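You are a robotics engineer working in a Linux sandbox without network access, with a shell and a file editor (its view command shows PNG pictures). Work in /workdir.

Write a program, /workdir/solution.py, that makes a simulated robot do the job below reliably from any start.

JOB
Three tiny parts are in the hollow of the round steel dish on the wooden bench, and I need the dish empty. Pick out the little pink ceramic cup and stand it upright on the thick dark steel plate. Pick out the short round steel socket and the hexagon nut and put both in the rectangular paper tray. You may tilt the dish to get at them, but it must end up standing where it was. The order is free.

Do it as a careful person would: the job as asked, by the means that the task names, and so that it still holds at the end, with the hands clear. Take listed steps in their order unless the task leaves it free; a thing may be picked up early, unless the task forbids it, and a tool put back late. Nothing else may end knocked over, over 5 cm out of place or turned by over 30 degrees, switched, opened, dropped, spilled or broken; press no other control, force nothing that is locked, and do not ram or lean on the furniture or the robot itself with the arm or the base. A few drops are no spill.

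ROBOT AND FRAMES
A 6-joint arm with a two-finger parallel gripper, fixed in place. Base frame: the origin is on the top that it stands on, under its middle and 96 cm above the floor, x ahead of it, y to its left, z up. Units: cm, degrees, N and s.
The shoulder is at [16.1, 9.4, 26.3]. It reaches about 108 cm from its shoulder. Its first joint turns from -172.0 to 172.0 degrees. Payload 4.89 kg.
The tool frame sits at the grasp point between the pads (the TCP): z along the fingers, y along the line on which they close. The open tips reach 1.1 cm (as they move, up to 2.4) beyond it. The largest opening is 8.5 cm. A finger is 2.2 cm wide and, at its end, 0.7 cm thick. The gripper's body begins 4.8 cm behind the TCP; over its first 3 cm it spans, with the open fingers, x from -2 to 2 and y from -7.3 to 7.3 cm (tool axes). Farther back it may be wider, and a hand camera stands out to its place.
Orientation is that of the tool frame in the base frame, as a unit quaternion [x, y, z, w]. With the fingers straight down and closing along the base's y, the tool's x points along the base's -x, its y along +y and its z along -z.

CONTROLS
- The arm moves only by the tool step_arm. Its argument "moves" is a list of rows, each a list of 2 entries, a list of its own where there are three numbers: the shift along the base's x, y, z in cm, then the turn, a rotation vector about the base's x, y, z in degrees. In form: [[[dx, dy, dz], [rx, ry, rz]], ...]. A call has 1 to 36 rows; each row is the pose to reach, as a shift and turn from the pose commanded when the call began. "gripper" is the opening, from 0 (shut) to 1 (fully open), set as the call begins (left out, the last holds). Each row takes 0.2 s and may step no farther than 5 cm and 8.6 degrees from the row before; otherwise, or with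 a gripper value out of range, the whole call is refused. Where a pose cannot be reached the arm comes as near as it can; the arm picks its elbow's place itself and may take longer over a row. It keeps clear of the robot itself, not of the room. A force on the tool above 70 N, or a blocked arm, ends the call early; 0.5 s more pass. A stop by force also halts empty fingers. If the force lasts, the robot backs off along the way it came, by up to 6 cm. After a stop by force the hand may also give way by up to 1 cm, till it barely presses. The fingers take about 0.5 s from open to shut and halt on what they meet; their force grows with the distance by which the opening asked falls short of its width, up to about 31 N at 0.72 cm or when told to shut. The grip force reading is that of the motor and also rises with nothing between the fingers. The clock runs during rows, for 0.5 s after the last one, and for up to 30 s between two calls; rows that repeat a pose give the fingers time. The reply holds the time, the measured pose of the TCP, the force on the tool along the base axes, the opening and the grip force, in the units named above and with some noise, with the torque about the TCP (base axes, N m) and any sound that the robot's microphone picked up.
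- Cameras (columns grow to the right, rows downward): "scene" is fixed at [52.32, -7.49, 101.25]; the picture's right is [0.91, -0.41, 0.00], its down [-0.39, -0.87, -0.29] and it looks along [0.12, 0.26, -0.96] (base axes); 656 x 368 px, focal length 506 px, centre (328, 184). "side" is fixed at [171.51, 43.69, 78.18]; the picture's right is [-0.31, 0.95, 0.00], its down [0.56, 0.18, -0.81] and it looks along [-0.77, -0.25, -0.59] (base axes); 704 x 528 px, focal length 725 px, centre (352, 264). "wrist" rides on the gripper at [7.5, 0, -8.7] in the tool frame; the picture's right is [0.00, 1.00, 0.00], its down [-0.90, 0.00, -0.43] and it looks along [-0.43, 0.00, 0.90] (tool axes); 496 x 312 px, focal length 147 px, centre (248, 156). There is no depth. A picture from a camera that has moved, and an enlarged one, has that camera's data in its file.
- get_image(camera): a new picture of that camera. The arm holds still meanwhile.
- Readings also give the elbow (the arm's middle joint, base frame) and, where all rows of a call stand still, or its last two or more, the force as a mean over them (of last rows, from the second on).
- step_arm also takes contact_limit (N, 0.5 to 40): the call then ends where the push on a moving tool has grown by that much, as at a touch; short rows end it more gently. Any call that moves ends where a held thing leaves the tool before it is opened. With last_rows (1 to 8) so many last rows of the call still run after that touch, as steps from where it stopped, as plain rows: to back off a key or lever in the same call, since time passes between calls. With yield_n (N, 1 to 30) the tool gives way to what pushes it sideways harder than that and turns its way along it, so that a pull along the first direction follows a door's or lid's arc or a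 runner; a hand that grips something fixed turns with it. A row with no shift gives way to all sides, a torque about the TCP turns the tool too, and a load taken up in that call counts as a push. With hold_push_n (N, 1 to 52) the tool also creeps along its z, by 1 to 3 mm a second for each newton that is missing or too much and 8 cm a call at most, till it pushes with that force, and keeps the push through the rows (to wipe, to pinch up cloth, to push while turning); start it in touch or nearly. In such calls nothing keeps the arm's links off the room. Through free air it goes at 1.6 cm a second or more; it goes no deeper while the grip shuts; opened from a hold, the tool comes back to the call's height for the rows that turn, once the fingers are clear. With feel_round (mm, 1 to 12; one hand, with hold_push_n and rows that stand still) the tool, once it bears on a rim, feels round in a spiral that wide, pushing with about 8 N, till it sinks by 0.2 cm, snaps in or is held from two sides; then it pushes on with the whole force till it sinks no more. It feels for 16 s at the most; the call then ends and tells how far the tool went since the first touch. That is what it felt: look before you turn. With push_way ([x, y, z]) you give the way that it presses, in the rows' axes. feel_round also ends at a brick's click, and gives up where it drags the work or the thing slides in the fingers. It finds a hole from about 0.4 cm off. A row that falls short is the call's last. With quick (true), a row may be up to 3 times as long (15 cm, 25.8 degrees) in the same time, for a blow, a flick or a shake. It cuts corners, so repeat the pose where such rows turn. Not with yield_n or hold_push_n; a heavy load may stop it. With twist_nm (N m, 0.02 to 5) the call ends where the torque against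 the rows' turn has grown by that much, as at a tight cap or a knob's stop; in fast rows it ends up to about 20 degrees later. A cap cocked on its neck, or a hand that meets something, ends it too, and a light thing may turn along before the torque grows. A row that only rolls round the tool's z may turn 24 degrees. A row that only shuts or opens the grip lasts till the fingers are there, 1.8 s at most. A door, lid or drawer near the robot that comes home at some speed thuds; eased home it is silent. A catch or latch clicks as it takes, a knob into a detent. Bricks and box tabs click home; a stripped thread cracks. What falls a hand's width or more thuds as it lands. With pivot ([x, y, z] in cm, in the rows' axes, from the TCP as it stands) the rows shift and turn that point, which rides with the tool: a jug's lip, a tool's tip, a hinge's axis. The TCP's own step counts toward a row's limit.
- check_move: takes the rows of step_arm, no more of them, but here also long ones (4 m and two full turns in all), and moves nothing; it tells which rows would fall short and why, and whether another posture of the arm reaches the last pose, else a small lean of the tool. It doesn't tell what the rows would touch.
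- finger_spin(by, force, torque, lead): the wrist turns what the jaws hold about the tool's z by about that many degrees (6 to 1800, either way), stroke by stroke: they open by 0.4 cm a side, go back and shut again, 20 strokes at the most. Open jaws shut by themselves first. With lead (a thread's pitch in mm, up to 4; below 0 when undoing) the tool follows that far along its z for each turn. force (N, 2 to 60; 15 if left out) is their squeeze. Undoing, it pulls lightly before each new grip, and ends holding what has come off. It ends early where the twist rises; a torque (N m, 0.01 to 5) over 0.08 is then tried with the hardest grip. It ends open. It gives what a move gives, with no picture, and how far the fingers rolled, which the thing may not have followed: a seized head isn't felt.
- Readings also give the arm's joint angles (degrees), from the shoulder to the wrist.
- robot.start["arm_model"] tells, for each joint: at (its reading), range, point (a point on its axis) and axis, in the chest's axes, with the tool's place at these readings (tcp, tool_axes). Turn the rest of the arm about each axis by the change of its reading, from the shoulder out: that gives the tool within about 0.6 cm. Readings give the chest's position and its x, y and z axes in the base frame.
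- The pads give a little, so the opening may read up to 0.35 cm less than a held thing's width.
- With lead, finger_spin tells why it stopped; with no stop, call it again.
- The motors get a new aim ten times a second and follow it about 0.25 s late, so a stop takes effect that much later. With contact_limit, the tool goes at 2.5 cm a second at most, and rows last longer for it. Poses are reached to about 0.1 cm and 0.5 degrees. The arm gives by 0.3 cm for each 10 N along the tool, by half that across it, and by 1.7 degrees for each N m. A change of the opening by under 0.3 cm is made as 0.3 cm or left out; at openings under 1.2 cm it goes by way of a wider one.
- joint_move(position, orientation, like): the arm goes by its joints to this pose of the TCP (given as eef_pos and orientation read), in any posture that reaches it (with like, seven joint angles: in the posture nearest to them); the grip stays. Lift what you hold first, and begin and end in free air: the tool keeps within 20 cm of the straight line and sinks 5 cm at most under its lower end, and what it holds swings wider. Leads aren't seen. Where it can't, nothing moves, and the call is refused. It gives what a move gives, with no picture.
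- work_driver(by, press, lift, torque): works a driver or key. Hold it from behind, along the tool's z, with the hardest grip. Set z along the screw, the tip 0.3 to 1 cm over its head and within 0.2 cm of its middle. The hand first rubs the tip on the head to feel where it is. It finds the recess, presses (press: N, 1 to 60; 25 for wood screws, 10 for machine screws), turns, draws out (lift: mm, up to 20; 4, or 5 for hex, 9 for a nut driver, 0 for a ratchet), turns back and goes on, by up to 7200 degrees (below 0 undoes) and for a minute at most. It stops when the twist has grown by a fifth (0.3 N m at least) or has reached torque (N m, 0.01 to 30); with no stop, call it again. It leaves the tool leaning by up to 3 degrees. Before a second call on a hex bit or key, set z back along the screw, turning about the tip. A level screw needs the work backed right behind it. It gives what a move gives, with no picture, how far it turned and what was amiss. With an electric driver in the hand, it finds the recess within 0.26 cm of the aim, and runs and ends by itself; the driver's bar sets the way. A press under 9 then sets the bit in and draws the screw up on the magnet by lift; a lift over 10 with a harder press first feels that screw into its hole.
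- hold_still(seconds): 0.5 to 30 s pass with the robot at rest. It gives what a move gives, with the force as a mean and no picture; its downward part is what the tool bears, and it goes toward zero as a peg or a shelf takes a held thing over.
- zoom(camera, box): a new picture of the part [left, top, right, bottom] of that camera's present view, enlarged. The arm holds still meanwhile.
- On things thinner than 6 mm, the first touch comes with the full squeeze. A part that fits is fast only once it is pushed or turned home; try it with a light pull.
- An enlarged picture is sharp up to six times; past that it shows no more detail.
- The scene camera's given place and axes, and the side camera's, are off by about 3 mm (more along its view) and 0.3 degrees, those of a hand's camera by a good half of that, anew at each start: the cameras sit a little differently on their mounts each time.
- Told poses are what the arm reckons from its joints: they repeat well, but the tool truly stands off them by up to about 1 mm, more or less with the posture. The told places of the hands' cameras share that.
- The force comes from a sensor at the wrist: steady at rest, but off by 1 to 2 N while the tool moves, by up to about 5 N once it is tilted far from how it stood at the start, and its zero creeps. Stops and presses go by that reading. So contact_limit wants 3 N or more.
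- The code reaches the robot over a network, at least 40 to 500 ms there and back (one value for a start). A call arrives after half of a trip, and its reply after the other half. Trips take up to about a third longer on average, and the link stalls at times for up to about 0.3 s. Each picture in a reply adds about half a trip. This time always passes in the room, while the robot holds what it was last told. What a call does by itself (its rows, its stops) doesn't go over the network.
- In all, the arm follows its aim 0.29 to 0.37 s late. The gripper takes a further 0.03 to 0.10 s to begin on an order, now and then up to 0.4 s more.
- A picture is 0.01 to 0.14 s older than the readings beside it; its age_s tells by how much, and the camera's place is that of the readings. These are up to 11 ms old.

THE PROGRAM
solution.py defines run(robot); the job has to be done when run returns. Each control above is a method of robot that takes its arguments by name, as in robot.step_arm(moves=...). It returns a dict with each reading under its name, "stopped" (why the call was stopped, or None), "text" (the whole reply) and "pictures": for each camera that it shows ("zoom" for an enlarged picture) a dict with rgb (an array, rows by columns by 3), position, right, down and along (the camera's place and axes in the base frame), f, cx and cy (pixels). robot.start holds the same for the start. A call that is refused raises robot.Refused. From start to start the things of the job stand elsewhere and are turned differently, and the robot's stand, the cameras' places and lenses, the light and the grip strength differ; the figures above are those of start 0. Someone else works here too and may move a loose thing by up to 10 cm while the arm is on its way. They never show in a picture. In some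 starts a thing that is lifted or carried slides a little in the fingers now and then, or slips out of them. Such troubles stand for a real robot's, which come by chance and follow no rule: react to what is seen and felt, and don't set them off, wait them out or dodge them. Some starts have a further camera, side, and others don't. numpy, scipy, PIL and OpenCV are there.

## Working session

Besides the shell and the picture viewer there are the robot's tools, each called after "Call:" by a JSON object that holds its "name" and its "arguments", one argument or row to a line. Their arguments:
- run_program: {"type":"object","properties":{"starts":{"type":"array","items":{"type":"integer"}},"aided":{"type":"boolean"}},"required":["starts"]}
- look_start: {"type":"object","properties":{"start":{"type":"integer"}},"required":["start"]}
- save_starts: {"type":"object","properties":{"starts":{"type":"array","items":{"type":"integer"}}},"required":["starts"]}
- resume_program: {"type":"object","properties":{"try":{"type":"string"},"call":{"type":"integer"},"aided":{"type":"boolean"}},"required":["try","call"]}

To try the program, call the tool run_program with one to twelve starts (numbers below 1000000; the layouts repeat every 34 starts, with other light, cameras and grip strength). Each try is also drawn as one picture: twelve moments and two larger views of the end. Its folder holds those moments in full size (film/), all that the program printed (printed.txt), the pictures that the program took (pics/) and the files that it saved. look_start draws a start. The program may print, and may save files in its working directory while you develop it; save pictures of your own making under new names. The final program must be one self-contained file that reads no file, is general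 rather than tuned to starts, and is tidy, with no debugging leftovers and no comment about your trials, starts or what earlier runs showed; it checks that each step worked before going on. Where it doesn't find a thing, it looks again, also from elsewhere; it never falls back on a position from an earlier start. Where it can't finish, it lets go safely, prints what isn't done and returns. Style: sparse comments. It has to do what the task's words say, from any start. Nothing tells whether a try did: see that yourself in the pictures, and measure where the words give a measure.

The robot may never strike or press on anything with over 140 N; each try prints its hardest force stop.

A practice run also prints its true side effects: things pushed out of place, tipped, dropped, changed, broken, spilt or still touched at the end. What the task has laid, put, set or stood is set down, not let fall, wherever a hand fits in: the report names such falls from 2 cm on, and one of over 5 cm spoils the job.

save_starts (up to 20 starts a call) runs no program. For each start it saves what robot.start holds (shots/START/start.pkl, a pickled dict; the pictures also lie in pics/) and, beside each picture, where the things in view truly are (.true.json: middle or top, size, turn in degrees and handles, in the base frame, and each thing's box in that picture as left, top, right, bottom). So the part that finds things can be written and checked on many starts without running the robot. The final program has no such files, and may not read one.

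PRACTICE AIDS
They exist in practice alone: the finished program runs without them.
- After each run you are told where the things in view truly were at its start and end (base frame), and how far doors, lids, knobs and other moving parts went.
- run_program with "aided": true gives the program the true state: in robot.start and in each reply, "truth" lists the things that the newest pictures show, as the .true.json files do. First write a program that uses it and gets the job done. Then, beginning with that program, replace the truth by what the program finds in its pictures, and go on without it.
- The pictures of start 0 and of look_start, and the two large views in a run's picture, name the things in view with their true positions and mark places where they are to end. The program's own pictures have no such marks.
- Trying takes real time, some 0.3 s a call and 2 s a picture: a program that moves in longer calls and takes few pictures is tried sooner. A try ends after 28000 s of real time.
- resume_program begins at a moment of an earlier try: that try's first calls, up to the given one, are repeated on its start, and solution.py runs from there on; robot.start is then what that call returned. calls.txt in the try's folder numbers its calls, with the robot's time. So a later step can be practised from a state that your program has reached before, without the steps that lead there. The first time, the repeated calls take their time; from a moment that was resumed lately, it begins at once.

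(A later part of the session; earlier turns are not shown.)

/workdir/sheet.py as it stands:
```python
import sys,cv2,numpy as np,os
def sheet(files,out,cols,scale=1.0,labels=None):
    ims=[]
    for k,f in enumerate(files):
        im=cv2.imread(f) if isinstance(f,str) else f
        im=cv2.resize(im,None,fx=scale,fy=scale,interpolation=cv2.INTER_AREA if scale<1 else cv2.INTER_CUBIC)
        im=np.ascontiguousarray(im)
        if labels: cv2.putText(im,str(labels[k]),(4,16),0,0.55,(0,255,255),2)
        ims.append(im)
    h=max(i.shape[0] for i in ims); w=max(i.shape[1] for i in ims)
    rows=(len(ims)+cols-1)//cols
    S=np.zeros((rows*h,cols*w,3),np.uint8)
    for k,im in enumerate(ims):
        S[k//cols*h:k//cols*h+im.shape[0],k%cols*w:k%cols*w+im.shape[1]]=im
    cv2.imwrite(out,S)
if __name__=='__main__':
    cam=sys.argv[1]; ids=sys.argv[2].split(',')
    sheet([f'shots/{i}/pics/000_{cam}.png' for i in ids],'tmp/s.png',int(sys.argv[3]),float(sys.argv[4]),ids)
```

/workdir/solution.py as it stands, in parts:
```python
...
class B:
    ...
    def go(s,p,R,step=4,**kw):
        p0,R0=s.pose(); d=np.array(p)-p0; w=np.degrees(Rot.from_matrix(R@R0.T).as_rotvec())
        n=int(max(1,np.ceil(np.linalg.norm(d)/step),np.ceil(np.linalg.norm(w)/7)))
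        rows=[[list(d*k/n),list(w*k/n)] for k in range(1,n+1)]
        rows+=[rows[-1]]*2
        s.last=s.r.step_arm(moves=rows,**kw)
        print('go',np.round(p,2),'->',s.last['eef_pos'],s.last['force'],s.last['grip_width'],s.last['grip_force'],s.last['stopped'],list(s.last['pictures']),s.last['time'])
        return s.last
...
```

```bash
cd /workdir; d=runs/003_start0; ls $d $d/pics; head -c 4500 $d/printed.txt; cat $d/calls.txt | head -8
```

```text
runs/003_start0:
calls.txt
film
film.png
pics
printed.txt
solution.py

runs/003_start0/pics:
000_scene.json
000_scene.png
000_side.json
000_side.png
000_wrist.json
000_wrist.png
002_zoom.json
002_zoom.png
004_wrist.json
004_wrist.png
007_zoom.json
007_zoom.png
009_zoom.json
009_zoom.png
010_wrist.json
010_wrist.png
012_wrist.json
012_wrist.png
015_wrist.json
015_wrist.png
016_zoom.json
016_zoom.png
018_wrist.json
018_wrist.png
019_zoom.json
019_zoom.png
023_zoom.json
023_zoom.png
031_zoom.json
031_zoom.png
035_zoom.json
035_zoom.png
043_zoom.json
043_zoom.png
044_zoom.json
044_zoom.png
{'stopped': None, 'text': 'would fall short: row 2 (row 2: joint 3 at its end (1 is at the shoulder); short by 20.7 cm and 0.0 degrees; no clear posture reaches the last pose from here)', 'would fall short': 'row 2 (row 2: joint 3 at its end (1 is at the shoulder); short by 20.7 cm and 0.0 degrees; no clear posture reaches the last pose from here)', 'truth': [{'name': 'ceramic nozzle', 'centre': [80.0, 22.0, -4.2], 'size': [1.8, 1.8, 4.7], 'yaw': 0.0, 'tilt': 0, 'foot_top_z': [-6.6, -1.9]}, {'name': 'thick steel plate', 'centre': [99.6, 21.0, -7.4], 'size': [16.0, 9.0, 1.2], 'yaw': -114.0, 'tilt': 0, 'foot_top_z': [-8.0, -6.8]}, {'name': 'socket', 'centre': [86.0, 20.0, -5.2], 'size': [1.9, 1.8, 2.8], 'yaw': 0.0, 'tilt': 0, 'foot_top_z':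 [-6.6, -3.8]}, {'name': 'paper tray', 'centre': [54.4, 13.0, -5.5], 'size': [13.0, 10.0, 5.0], 'yaw': -35.0, 'tilt': 0, 'foot_top_z': [-8.0, -3.0]}, {'name': 'nut', 'centre': [81.0, 17.0, -6.2], 'size': [1.9, 1.6, 0.8], 'yaw': 0.0, 'tilt': 0, 'foot_top_z': [-6.6, -5.8]}], 'pictures': {}}
{'stopped': None, 'text': '3.68 times; it has an f, cx and cy of its own', '3.68 times; it has an f, cx and cy of its own': '', 'pictures': {'zoom': {'position': array([ 52.32,  -7.49, 101.25]), 'right': array([ 0.9117, -0.4109,  0.    ]), 'down': array([-0.3936, -0.8734, -0.2868]), 'along': array([ 0.1178,  0.2615, -0.958 ]), 'f': 1860.4, 'cx': 44.6, 'cy': 272.3, 'age_s': 0.041, 'rgb': (368, 656, 3)}}}
go [83. 20. 17.] -> [82.92, 19.99, 17.0] [0.3, 0.6, -0.7] 8.52 0.0 None [] 4.7
time: 4.7
eef_pos: [82.92, 19.99, 17.0]
orientation: [0.0, 1.0, 0.0, 0.0]
force: [0.3, 0.6, -0.7]
mean force: [0.89, 0.76, -0.1]
torque: [-0.09, 0.03, -0.01]
grip_width: 8.52
grip_force: 0.0
joint angles: [4.9, 48.0, 0.0, 62.2, 110.2, 90.0, 4.9]
elbow: [37.41, 3.39, 54.78]
joints allow a turn about the tool's z of: [170.0, -180.0]
chest position: [-0.0, -0.0, 26.31]
chest axes: [[1.0, 0.0, 0.0], [0.0, 1.0, 0.0], [0.0, 0.0, 1.0]]
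go [83. 20.  6.] -> [83.06, 20.04, 6.03] [0.2, 0.3, 0.1] 8.52 0.0 None [] 6.8
{'zoom': {'position': array([75.55, 20.02, 14.76]), 'right': array([-2.e-04,  1.e+00,  2.e-04]), 'down': array([9.029e-01, 2.000e-04, 4.300e-01]), 'along': array([ 4.300e-01,  2.000e-04, -9.029e-01]), 'f': 285.8, 'cx': 248.0, 'cy': 148.2, 'age_s': 0.05, 'rgb': (312, 496, 3)}}
go [86.02 20.    4.92] -> [85.81, 19.99, 4.97] [1.3, 2.5, 1.2] 8.52 0.1 None [] 9.0
go [80.  22.   5.8] -> [79.95, 21.93, 5.79] [0.4, -0.5, 0.2] 3.83 0.0 None [] 11.7
go [80.  22.  -3.7] -> [79.97, 22.02, -3.7] [0.3, 0.3, 0.1] 3.83 0.1 None [] 14.3
go [80.  22.  -3.7] -> [79.97, 22.02, -3.7] [-0.2, 0.6, 0.2] 1.79 31.3 None [] 16.2
go [80.  22.  -2.2] -> [79.98, 21.99, -2.23] [0.1, 0.7, -0.1] 1.79 30.6 None [] 19.3
go [80.  22.   3.8] -> [80.04, 21.99, 3.79] [0.0, 0.6, -1.1] 1.79 31.3 None [] 21.4
go [80.  22.  -3.7] -> [80.05, 21.99, -3.66] [0.1, 0.2, 0.2] 1.79 30.5 None [] 25.9
go [80.05 21.99 -3.66] -> [80.06, 22.0, -3.66] [0.9, 1.0, 0.7] 3.8 0.0 None [] 27.4
go [80.  22.   5.8] -> [80.0, 22.04, 5.8] [-0.2, 0.7, -0.5] 3.8 0.1 None [] 29.7
go [81.  17.   3.8] -> [80.93, 16.98, 3.8] [0.5, 0.7, -0.2] 3.8 0.0 None [] 31.5
go [81.  17.  -6.2] -> [81.05, 17.0, -3.62] [0.2, 0.0, 0.1] 3.8 0.1 stopped in row 10: the force on the tool changed by as much as was asked; the commanded pose now lies on the row's line, as far along as the tool got [] 35.7
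time: 35.7
eef_pos: [81.05, 17.0, -3.62]
orientation: [0.0, 1.0, -0.001, 0.001]
force: [0.2, 0.0, 0.1]
torque: [0.0, 0.03, -0.01]
grip_width: 3.8
grip_force: 0.1
joint angles: [2.8, 60.5, 0.0, 72.3, 132.9, 90.1, 2.8]
elbow: [42.91, 2.51, 47.2]
joints allow a turn about the tool's z of: [170.0, -170.0]
chest position: [-0.0, -0.0, 26.31]
chest axes: [[1.0, 0.0, 0.0], [0.0, 1.0, 0.0], [0.0, 0.0, 1.0]]
stopped in row 10: the force on the tool changed by as much as was asked; the commanded pose now lies on the row's line, as far along as the tool got
go [81.05 17.   -3.32] -> [81.05, 16.99, -3.37] [0.5, 0.1, -0.3] 3.8 0.0 None [] 37.5
go [81.05 16.99 -3.37] -> [81.05, 16.99, -3.37] [0.8, 0.3, 0.0] 0.0 24.5 None [] 38.9
go [81.05 16.99 -3.07] -> [81.05, 17.02, -3.07] [0.0, 0.7, -0.5] 0.0 25.0 None [] 40.6
go [81.05 17.02 -2.77] -> [81.06, 16.99, -2.76] [-0.4, 0.8, -0.6] 0.0 25.2 None [] 42.1
go [81.06 16.99 -2.46] -> [81.04, 17.0, -2.47] [0.3, 0.2, -0.7] 0.0 24.9 None [] 43.5
go [81.04 17.   -2.17] -> [81.06, 16.98, -2.15] [0.1, 0.6, -0.3] 0.0 25.1 None [] 45.0
go [81.06 16.98 -1.85] -> [81.07, 16.99, -1.87] [0.8, 0.8,1 0.1 s check_move
2 0.3 s zoom
3 4.7 s step_arm
4 4.9 s get_image
5 6.8 s step_arm
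6 7.0 s zoom
7 9.0 s step_arm
8 9.2 s zoom
```

```bash
cd /workdir; python3 -c "
from sheet import sheet
import glob
fs=sorted(glob.glob('runs/003_start0/pics/*.png'))[3:]
sheet(fs,'tmp/s.png',3,0.9,[f.split('/')[-1] for f in fs])"
```

```text
(no output)
```

View /workdir/tmp/s.png

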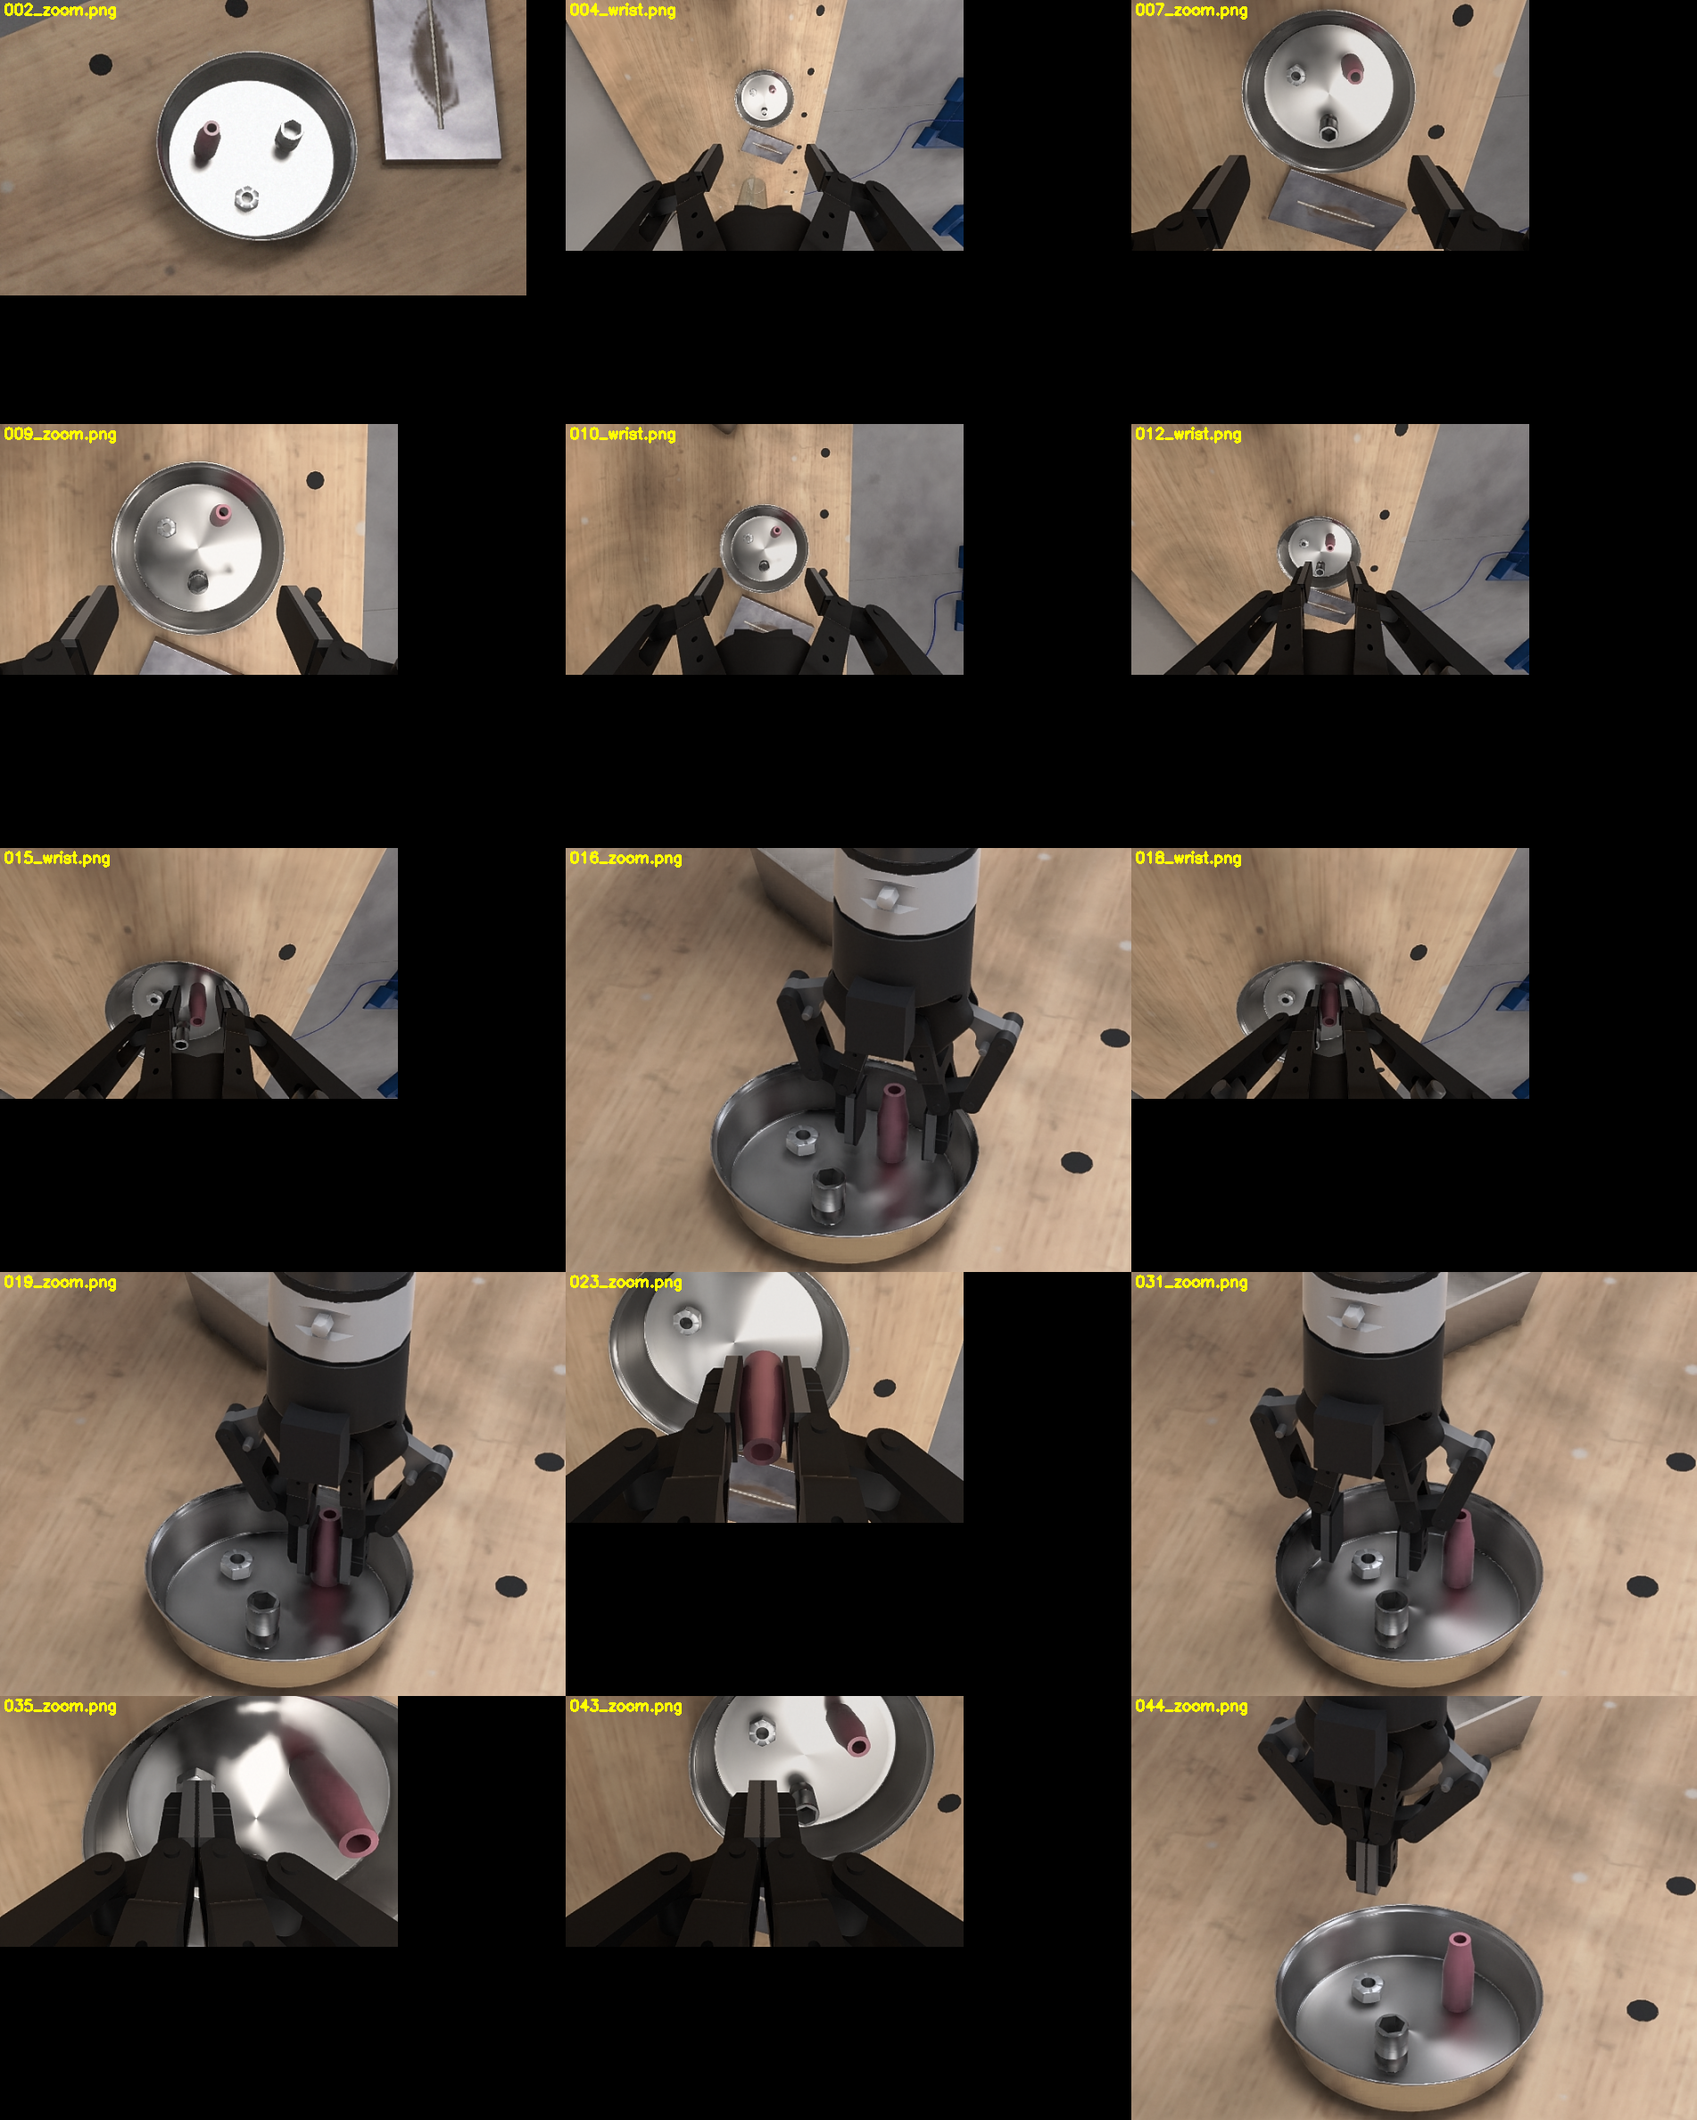

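```bash
cd /workdir; python3 - <<'E'
s=open('solution.py').read()
s=s[:s.index('def run')]+'''
def proj(c,p):
    d=np.array(p)-c['position']; return c['cx']+c['f']*(d@c['right'])/(d@c['along']),c['cy']+c['f']*(d@c['down'])/(d@c['along'])
def zoomat(robot,cam,c,p,r):
    u,v=proj(c,p); h=c['f']*r/((np.array(p)-c['position'])@c['along'])
    return robot.zoom(camera=cam,box=[int(u-h),int(v-h),int(u+h),int(v+h)])
def run(robot):
    b=B(robot); P=robot.start['pictures']; c=P['side']
    T={t['name']:t for t in robot.start['truth']}
    zoomat(robot,'side',c,np.array(T['ceramic nozzle']['centre'])+[3,-2,-1],6.5)
    zoomat(robot,'side',c,T['paper tray']['centre'],6.5)
    zoomat(robot,'side',c,T['thick steel plate']['centre'],6.5)
    p=np.array([72,22,14.])
    y=c['position']-(p+[0,0,6]); y/=np.linalg.norm(y)
    x=np.cross(y,[0,0,-1.]); x/=np.linalg.norm(x); z=np.cross(x,y)
    R=np.c_[x,y,z]
    b.go(p,R,gripper=3.2/8.5); print(b.last['orientation'])
    zoomat(robot,'side',c,p-8*z,13)
    R=np.c_[-y,x,z]
    b.go(p,R); print(b.last['orientation'])
    zoomat(robot,'side',c,p-4*z,8)
    b.go(p,D)
    for w in (0,1.8,3.2,8.5):
        b.go(p,D,gripper=w/8.5)
        robot.zoom(camera='wrist',box=[168,150,328,250])
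'''
open('solution.py','w').write(s)
E
```

```text
(no output)
```

Call:
{"name": "run_program", "arguments": {
  "starts": [1],
  "aided": true
}}

```text
start 1: the program ran to its end; ended at 21 s after 16 calls; force stops 0; side effects: none; picture: runs/004_start1/film.png
truly, at the start (base frame, cm): ceramic nozzle middle [72.0, 25.7, -4.2], turned 0.0 degrees; thick steel plate middle [94.1, 5.3, -7.4], turned -163.0 degrees; socket middle [78.0, 23.7, -5.2], turned 0.0 degrees; paper tray middle [65.6, -2.4, -5.5], turned -128.0 degrees; nut middle [73.0, 20.7, -6.2], turned 0.0 degrees; steel parts dish middle [75.0, 23.7, -5.9], turned 0.0 degrees
truly, at the end (base frame, cm): ceramic nozzle middle [72.0, 25.7, -4.2], turned 0.0 degrees; thick steel plate middle [94.1, 5.3, -7.4], turned -163.0 degrees; socket middle [78.0, 23.7, -5.2], turned 0.0 degrees; paper tray middle [65.6, -2.4, -5.5], turned -128.0 degrees; nut middle [73.0, 20.7, -6.2], turned 0.0 degrees; steel parts dish middle [75.0, 23.7, -5.9], turned 0.0 degrees; measuring jug middle [110.0, 19.3, -0.7], turned 180.0 degrees
go [72. 22. 14.] -> [71.97, 22.04, 13.97] [0.0, -1.5, -0.6] 3.19 0.1 None [] 3.7
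[0.002, 0.97, 0.242, 0.002]
go [72. 22. 14.] -> [72.01, 22.01, 13.98] [0.5, -1.4, 0.7] 3.19 0.1 None [] 8.1
[-0.684, 0.689, 0.17, 0.17]
go [72. 22. 14.] -> [72.01, 21.96, 14.02] [0.8, -0.8, -0.4] 3.19 0.0 None [] 12.6
go [72. 22. 14.] -> [72.01, 21.96, 14.02] [0.9, -0.7, -0.1] 0.0 28.2 None [] 14.1
go [72. 22. 14.] -> [71.97, 22.08, 14.0] [1.4, -1.0, 0.7] 1.8 0.0 None [] 16.1
go [72. 22. 14.] -> [72.02, 21.94, 14.02] [0.2, -0.4, 0.6] 3.19 0.1 None [] 18.1
go [72. 22. 14.] -> [72.02, 21.95, 14.01] [0.5, -0.5, 0.8] 8.51 0.0 None [] 19.9
```

```bash
cd /workdir; cat > geo.py <<'E'
import numpy as np,cv2,json
def load(f):
    c={k:np.array(v) for k,v in json.load(open(f.replace('.png','.json'))).items()}; c['rgb']=cv2.imread(f)[...,::-1]; return c
def proj(c,p):
    d=np.asarray(p)-c['position']; w=d@c['along']
    return np.stack([c['cx']+c['f']*(d@c['right'])/w,c['cy']+c['f']*(d@c['down'])/w],-1)
def plane(c,o,a,b,ra,rb,s):
    A,B=np.meshgrid(np.arange(ra[0],ra[1],1/s),np.arange(rb[0],rb[1],1/s))
    uv=proj(c,o+A[...,None]*a+B[...,None]*b).astype(np.float32)-.5
    return cv2.remap(np.ascontiguousarray(c['rgb']),uv[...,0],uv[...,1],cv2.INTER_CUBIC)
E
python3 - <<'E'
from geo import *
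from sheet import sheet
from scipy.spatial.transform import Rotation as Rot
import glob
fs=sorted(glob.glob('runs/004_start1/pics/*zoom.png'))
print(fs)
def grid(im,ra,rb,s,st):
    im=np.ascontiguousarray((255*(im/255.)**.6).astype(np.uint8)[...,::-1]); o=im.copy()
    for a in range(int(ra[0]),int(ra[1]),st):
        x=int((a-ra[0])*s); cv2.line(o,(x,0),(x,9999),(0,255,0),1); cv2.putText(im,str(a),(x+1,10),0,.35,(0,0,255));cv2.putText(o,str(a),(x+1,10),0,.35,(0,0,255))
    for a in range(int(rb[0]),int(rb[1]),st):
        x=int((a-rb[0])*s); cv2.line(o,(0,x),(9999,x),(0,255,0),1); cv2.putText(im,str(a),(0,x+10),0,.35,(0,0,255));cv2.putText(o,str(a),(0,x+10),0,.35,(0,0,255))
    return cv2.addWeighted(im,.7,o,.3,0)
R=Rot.from_quat([0.002, 0.97, 0.242, 0.002]).as_matrix(); p=np.array([71.97,22.04,13.97])
a=grid(plane(load(fs[3]),p,R[:,0],R[:,2],(-12,12),(-20,4),24),(-12,12),(-20,4),24,2)
R=Rot.from_quat([-0.684, 0.689, 0.17, 0.17]).as_matrix(); p=np.array([72.01,22.01,13.98])
b=grid(plane(load(fs[4]),p,R[:,1],R[:,2],(-8,8),(-12,4),36),(-8,8),(-12,4),36,1)
sheet([a,b,fs[0],fs[1],fs[2],np.vstack([cv2.imread(fs[6]),cv2.imread(fs[8])])[40:-40]],'tmp/s.png',3,1.)
E
```

```text
['runs/004_start1/pics/001_zoom.png', 'runs/004_start1/pics/002_zoom.png', 'runs/004_start1/pics/003_zoom.png', 'runs/004_start1/pics/005_zoom.png', 'runs/004_start1/pics/008_zoom.png', 'runs/004_start1/pics/012_zoom.png', 'runs/004_start1/pics/014_zoom.png', 'runs/004_start1/pics/016_zoom.png', 'runs/004_start1/pics/019_zoom.png']
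```

View /workdir/tmp/s.png

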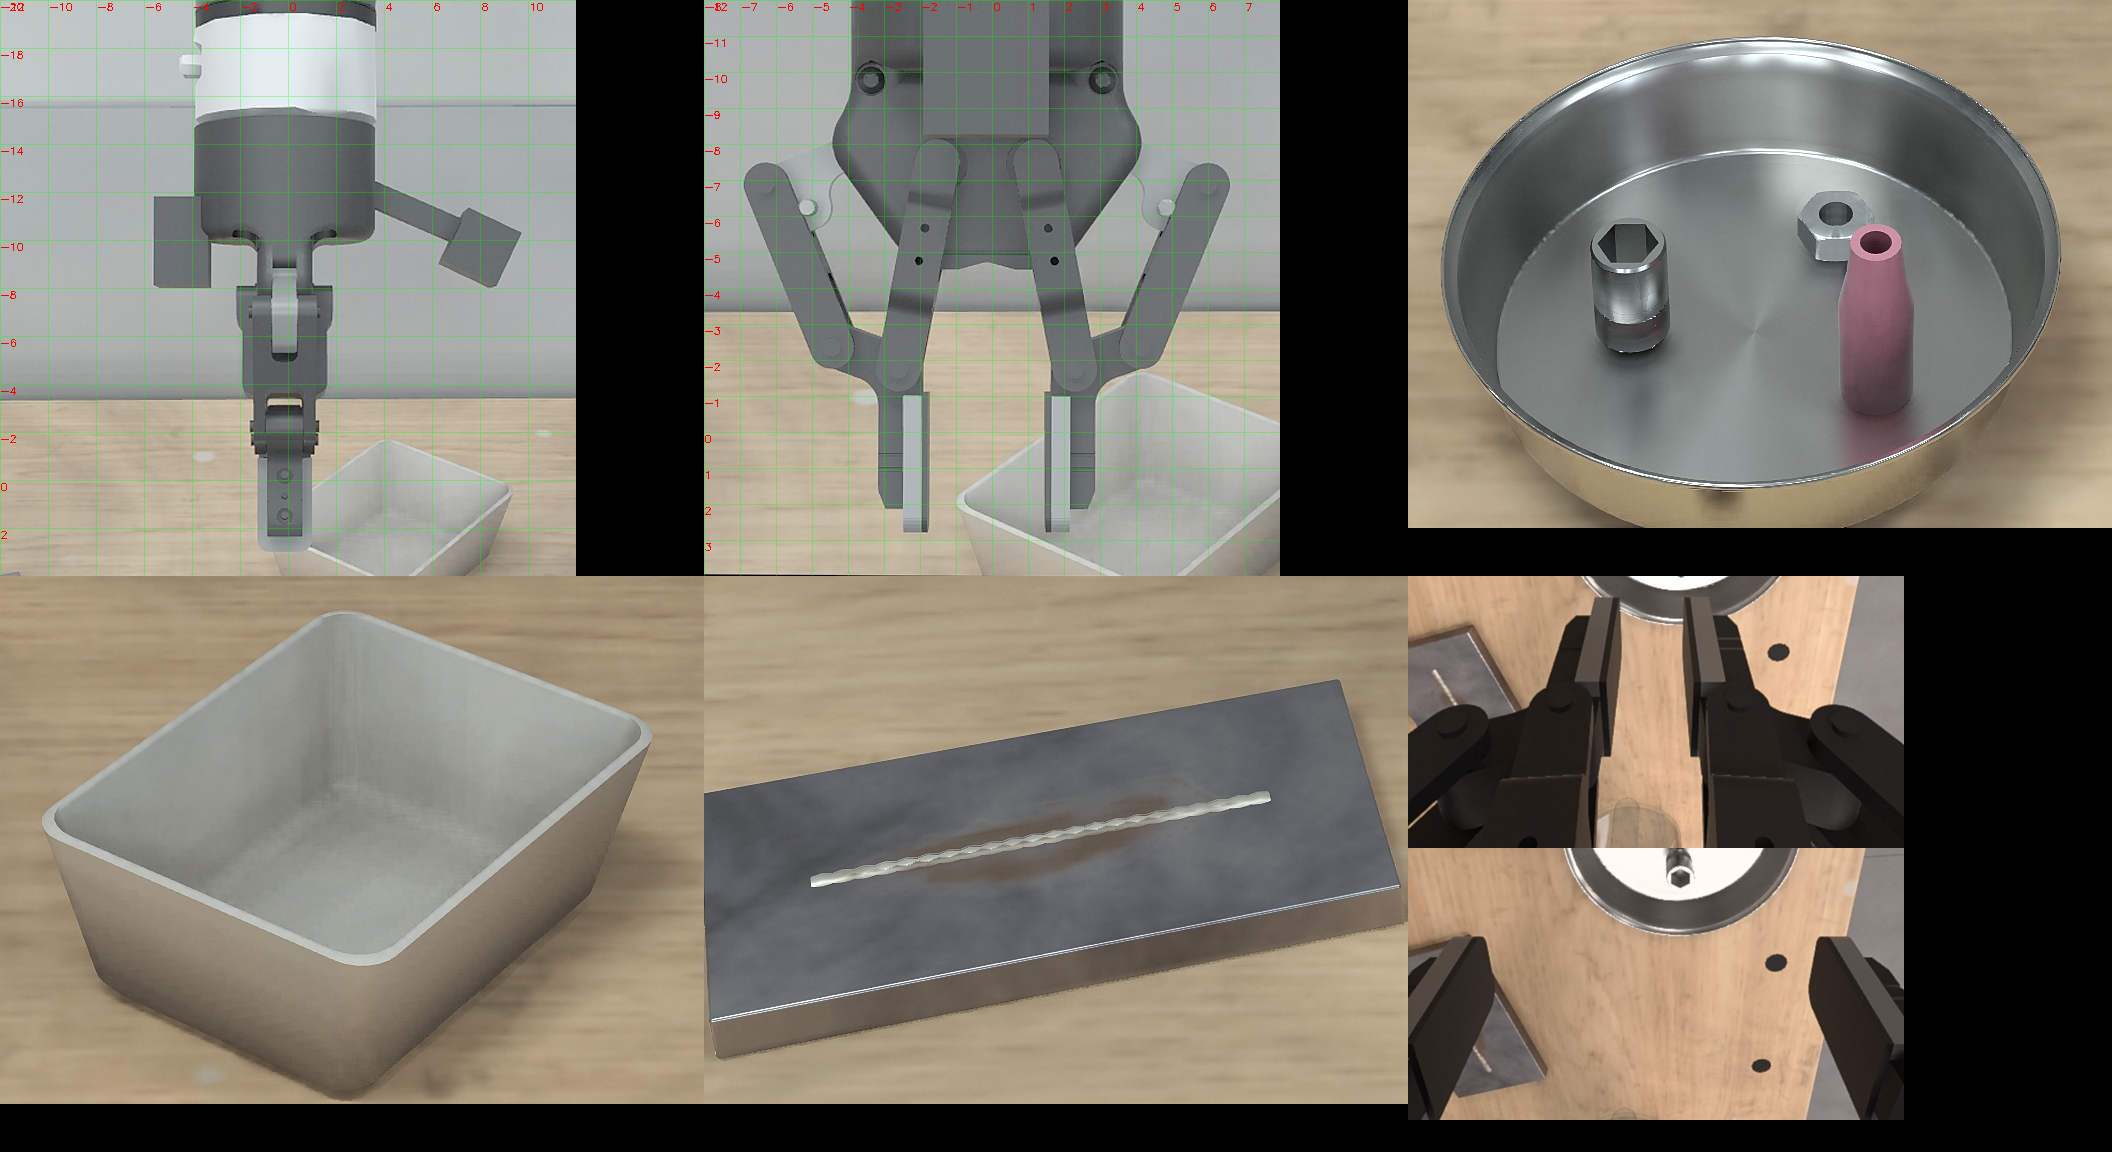

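```bash
cd /workdir; cat > aided.py <<'E'
import numpy as np, pickle
from scipy.spatial.transform import Rotation as Rot
DOWN=np.diag([-1.,1,-1])
def frame(h,t=0): return Rot.from_euler('ZY',[h,-t],degrees=True).as_matrix()@DOWN
def wrap(a): return (a+180)%360-180
def unit(a): return np.array([np.cos(np.radians(a)),np.sin(np.radians(a))])
def bearing(v): return np.degrees(np.arctan2(v[1],v[0]))
class Arm:
    def __init__(s,robot):
        s.r=robot; s.last=st=robot.start; m=st['arm_model']; s.at=np.array(m['at']); s.rng=np.array(m['range'])
        s.pt=np.array(m['point'])+st['chest position']; s.ax=np.array(m['axis'])
        s.tcp=np.array(m['tcp'])+st['chest position']; s.R0=np.array(m['tool_axes']).T
        s.J=[i for i in range(len(s.at)) if np.linalg.norm(s.ax[i])>.5]; s.hub=s.pt[0,:2]
        s.T={}; s.log=[]; s.note(st,'start')
    def note(s,r,tag=''):
        for t in r.get('truth',[]):
            o=s.T.get(t['name'])
            if o and 'size' in t and t['name']!=getattr(s,'held',None) and np.linalg.norm(np.array(o['centre'])-t['centre'])>.25: print('   !!MOVED',t['name'],o['centre'],o['yaw'],'->',t['centre'],t['yaw'],t['tilt'],'t',s.last['time'])
            s.T[t['name']]=t
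        if r.get('pictures'): s.log.append(dict(tag=tag,pics=r['pictures'],truth=dict(s.T),pose=(s.p,s.R),width=s.last['grip_width']))
        return r
    def fk(s,q):
        R=np.eye(3);t=np.zeros(3);P=[];A=[]
        for i,r in zip(s.J,Rot.from_rotvec(s.ax[s.J]*np.radians(q-s.at)[s.J,None]).as_matrix()):
            P.append(R@s.pt[i]+t);A.append(R@s.ax[i]);t=t+R@(s.pt[i]-r@s.pt[i]);R=R@r
        return R@s.tcp+t,R@s.R0,np.array(P),np.array(A)
    def ik(s,p,R):
        az=s.az(p); q=np.array([az-10,30,0,90,120,90,wrap(az-10-bearing(R[:,1])+90)])
        for k in range(60):
            t,Q,P,A=s.fk(q); e=np.r_[p-t,30*Rot.from_matrix(R@Q.T).as_rotvec()]
            if np.linalg.norm(e)<.05: return q
            J=np.r_[np.cross(A,t-P).T,30*A.T]; d=np.linalg.solve(J.T@J+4*np.eye(6),J.T@e)
            q[s.J]+=np.degrees(d*min(1,.4/abs(d).max())); q=np.clip(q,s.rng[:,0],s.rng[:,1])
    def ok(s,p,R,m=16):
        q=s.ik(np.array(p),R); return q is not None and m<q[3]<158 and abs(q[6])<168
    def az(s,p): return bearing(np.array(p[:2])-s.hub)
    @property
    def p(s): return np.array(s.last['eef_pos'])
    @property
    def R(s): return Rot.from_quat(s.last['orientation']).as_matrix()
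    def follow(s,path,**kw):
        for i in range(0,len(path),34):
            p0,R0=s.p,s.R
            rows=[[(p-p0).tolist(),Rot.from_matrix(R@R0.T).as_rotvec(degrees=True).tolist()] for p,R in path[i:i+34]]
            s.last=s.note(s.r.step_arm(moves=rows+rows[-1:],**kw)); r=s.last
            print('  ',r['time'],np.round(path[-1][0],2),r['eef_pos'],r['force'],r['grip_width'],r['grip_force'],(r['stopped'] or '')[:90],[l for l in r['text'].split('\n') if 'sound' in l or 'hear' in l or 'short' in l],s.T[s.held]['centre']+[s.T[s.held]['tilt']] if getattr(s,'held',None) else '')
            if r['stopped']: break
        return s.last['stopped']
    def go(s,p,h=None,t=None,step=3.5,**kw):
        p=np.array(p,float); p0=s.p; R=s.R
        h0=bearing(R[:,1])-90; t0=np.degrees(np.arctan2(R[:2,2]@unit(h0),-R[2,2]))
        h=h0 if h is None else h; t=t0 if t is None else t
        c=lambda p,h,t: np.array([np.linalg.norm(p[:2]-s.hub),s.az(p),p[2],wrap(h-s.az(p)+10)-10,t])
        a,b=c(p0,h0,t0),c(p,h,t); d=b-a
        L=np.linalg.norm([d[0],np.radians(d[1])*max(a[0],b[0]),d[2]]); W=np.hypot(d[1]+d[3],d[4])
        n=int(np.ceil(max(L/step,W/6.5,1)*1.15)); path=[]
        for k in range(1,n+1):
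            u=k/n; u=u-.15*np.sin(2*np.pi*u)/(2*np.pi); r,az,z,hh,tt=a+d*u
            path.append((np.r_[s.hub+r*unit(az),z],frame(az+hh,tt)))
        return s.follow(path,**kw)
    def grip(s,w): s.follow([(s.p,s.R)]*2,gripper=w/8.5)
    def shot(s,tag,cam='wrist'): return s.note(s.r.get_image(camera=cam),tag)['pictures'][cam]
    def zoom(s,tag,P,r,cam='wrist'):
        if cam=='wrist':
            R=s.R; c=dict(position=s.p+R@[7.5,0,-8.7],right=R[:,1],down=R@[-.903,0,-.43],along=R@[-.43,0,.903],f=146.6,cx=248,cy=156)
        else: c=s.r.start['pictures'][cam]
        d=np.array(P)-c['position']; w=d@c['along']; u,v=c['cx']+c['f']*(d@c['right'])/w,c['cy']+c['f']*(d@c['down'])/w; h=c['f']*r/w
        H,W=s.r.start['pictures'][cam]['rgb'].shape[:2]
        try: return s.note(s.r.zoom(camera=cam,box=[int(max(0,u-h)),int(max(0,v-h)),int(min(W,u+h)),int(min(H,v+h))]),tag)
        except s.r.Refused as e: print('refused',e)
def run(robot):
    a=Arm(robot)
    try: job(a)
    finally: pickle.dump(a.log,open('log.pkl','wb'))
def job(a):
    T=a.T; C=lambda n: np.array(T[n]['centre']); NZ='ceramic nozzle'; PL='thick steel plate'; TR='paper tray'
    z0=T['nut']['foot_top_z'][0]-1.4
    yaw=T['nut']['yaw']; dish=C(NZ)[:2]+3*unit(yaw)-2*unit(yaw+90)
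    if a.R[2,2]>-.99:
        q0=np.array(a.last['joint angles']); q1=a.ik(np.r_[a.hub+40*unit(a.az(a.p)),a.p[2]],frame(a.az(a.p)))
        a.follow([a.fk(q0+(q1-q0)*k/16)[:2] for k in range(1,17)])
    def view(P,H,back=2,dh=0):
        h=a.az(P)+dh
        for b,t in [(back+e,t) for e in (0,3,6,9,12,15,18) for t in (0,10,20,30)]:
            cam=np.r_[P[:2]-b*unit(h),z0+H]; p=cam-frame(h,t)@[7.5,0,-8.7]
            if a.ok(p,frame(h,t)): break
        a.go(p,h,t)
    a.zoom('scene_dish',np.r_[dish,z0+3],9,'scene'); a.zoom('scene_plate',C(PL),10,'scene'); a.zoom('scene_tray',C(TR),10,'scene')
    a.go(np.r_[a.p[:2],max(a.p[2],z0+20)])
    view(dish,34); a.shot('high')
    def spot():
        c=C(PL); y=T[PL]['yaw']
        S=[c[:2]+u*unit(y)+v*unit(y+90) for u in np.linspace(-5.5,5.5,12) for v in (-2.4,2.4)]
        return min(S,key=lambda s: max(np.linalg.norm(s-a.hub),88)+.05*np.linalg.norm(s-c[:2]))
    for k,name in enumerate([NZ,'socket','nut']):
        print(name)
        a.go(np.r_[a.p[:2],max(a.p[2],z0+12)],gripper=1)
        if 'steel parts dish' in T: dish=C('steel parts dish')[:2]
        view(dish,21); a.zoom('dish',np.r_[dish,z0+3],9.5)
        if k==0:
            view(dish,21,dh=60); a.zoom('dish60',np.r_[dish,z0+3],9.5)
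        c=C(name); foot=T[name]['foot_top_z'][0]
        t=0
        if name==NZ:
            s=spot(); t=next((t for t in range(0,41,5) if all(a.ok(np.r_[s,z],frame(a.az(s),t)) for z in (z0+4.3,z0+10))),40)
        out=bearing(c[:2]-dish)
        opts=[(abs(wrap(h-a.az(c)))*.2+min(abs(wrap(h-out)),abs(wrap(h-out+180)))+tt,h,tt) for tt in ([t] if name==NZ else [0,5,10,15]) for h in (a.az(c)+np.arange(-120,121,10)) if a.ok(np.r_[c[:2],foot+3],frame(h,tt)) and a.ok(np.r_[c[:2],z0+11],frame(h,tt))]
        _,h,t=min(opts); R=frame(h,t); print('h',h,'t',t)
        if name==NZ: p=np.r_[c[:2],foot+2.3]-R[:,2]*1.0
        else: p=np.r_[c[:2],foot+(.6 if name=='socket' else .2)+1.1*np.sin(np.radians(t))]-R[:,2]*2.4
        a.go(np.r_[p[:2],z0+11],h,t,gripper=3.2/8.5); a.zoom('hover_'+name,c,4)
        a.go(p+[0,0,4],step=2); a.go(p,step=1,contact_limit=4); a.grip(0); a.held=name
        a.zoom('grasp_'+name,a.p+R[:,2],3.5)
        a.go(np.r_[a.p[:2],z0+10.5],step=1.5); a.zoom('held_'+name,a.p+R[:,2],3.5)
        if name==NZ:
            s=spot(); h=a.az(s); R=frame(h,t); p=np.r_[s,z0+1.2+2.3]-R[:,2]
            a.go(np.r_[p[:2]-5*unit(h),z0+10.5],h,t); a.shot('at_plate')
            s=spot(); p=np.r_[s,z0+1.2+2.3]-R[:,2]
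        else:
            for e in (5,0):
                y=T[TR]['yaw']; s=C(TR)[:2]+(1.6 if k==1 else -1.6)*unit(y+90)
                h=min([y+90,y-90],key=lambda h:abs(wrap(h-a.az(s)))); R=frame(h,t); p=np.r_[s,z0+.9]-R[:,2]*2.4
                if e: a.go(np.r_[p[:2]+3*unit(h),z0+10.5],h,t); a.shot('at_tray')
        a.go(np.r_[p[:2],z0+9],h,t); a.zoom('held2_'+name,a.p+R[:,2],3.5)
        a.go(p+[0,0,1.5],step=1.5); a.go(p-[0,0,1],step=.3,contact_limit=3); a.grip(3.0); a.held=None
        a.go(np.r_[a.p[:2],z0+12],step=1.5); a.grip(8.5)
        view(C(PL if k==0 else TR),21); a.zoom('after_'+name,C(PL if k==0 else TR),10)
    view(dish,21); a.zoom('dish_end',np.r_[dish,z0+3],9.5); a.shot('end','scene')
E
cp aided.py solution.py
```

```text
(no output)
```

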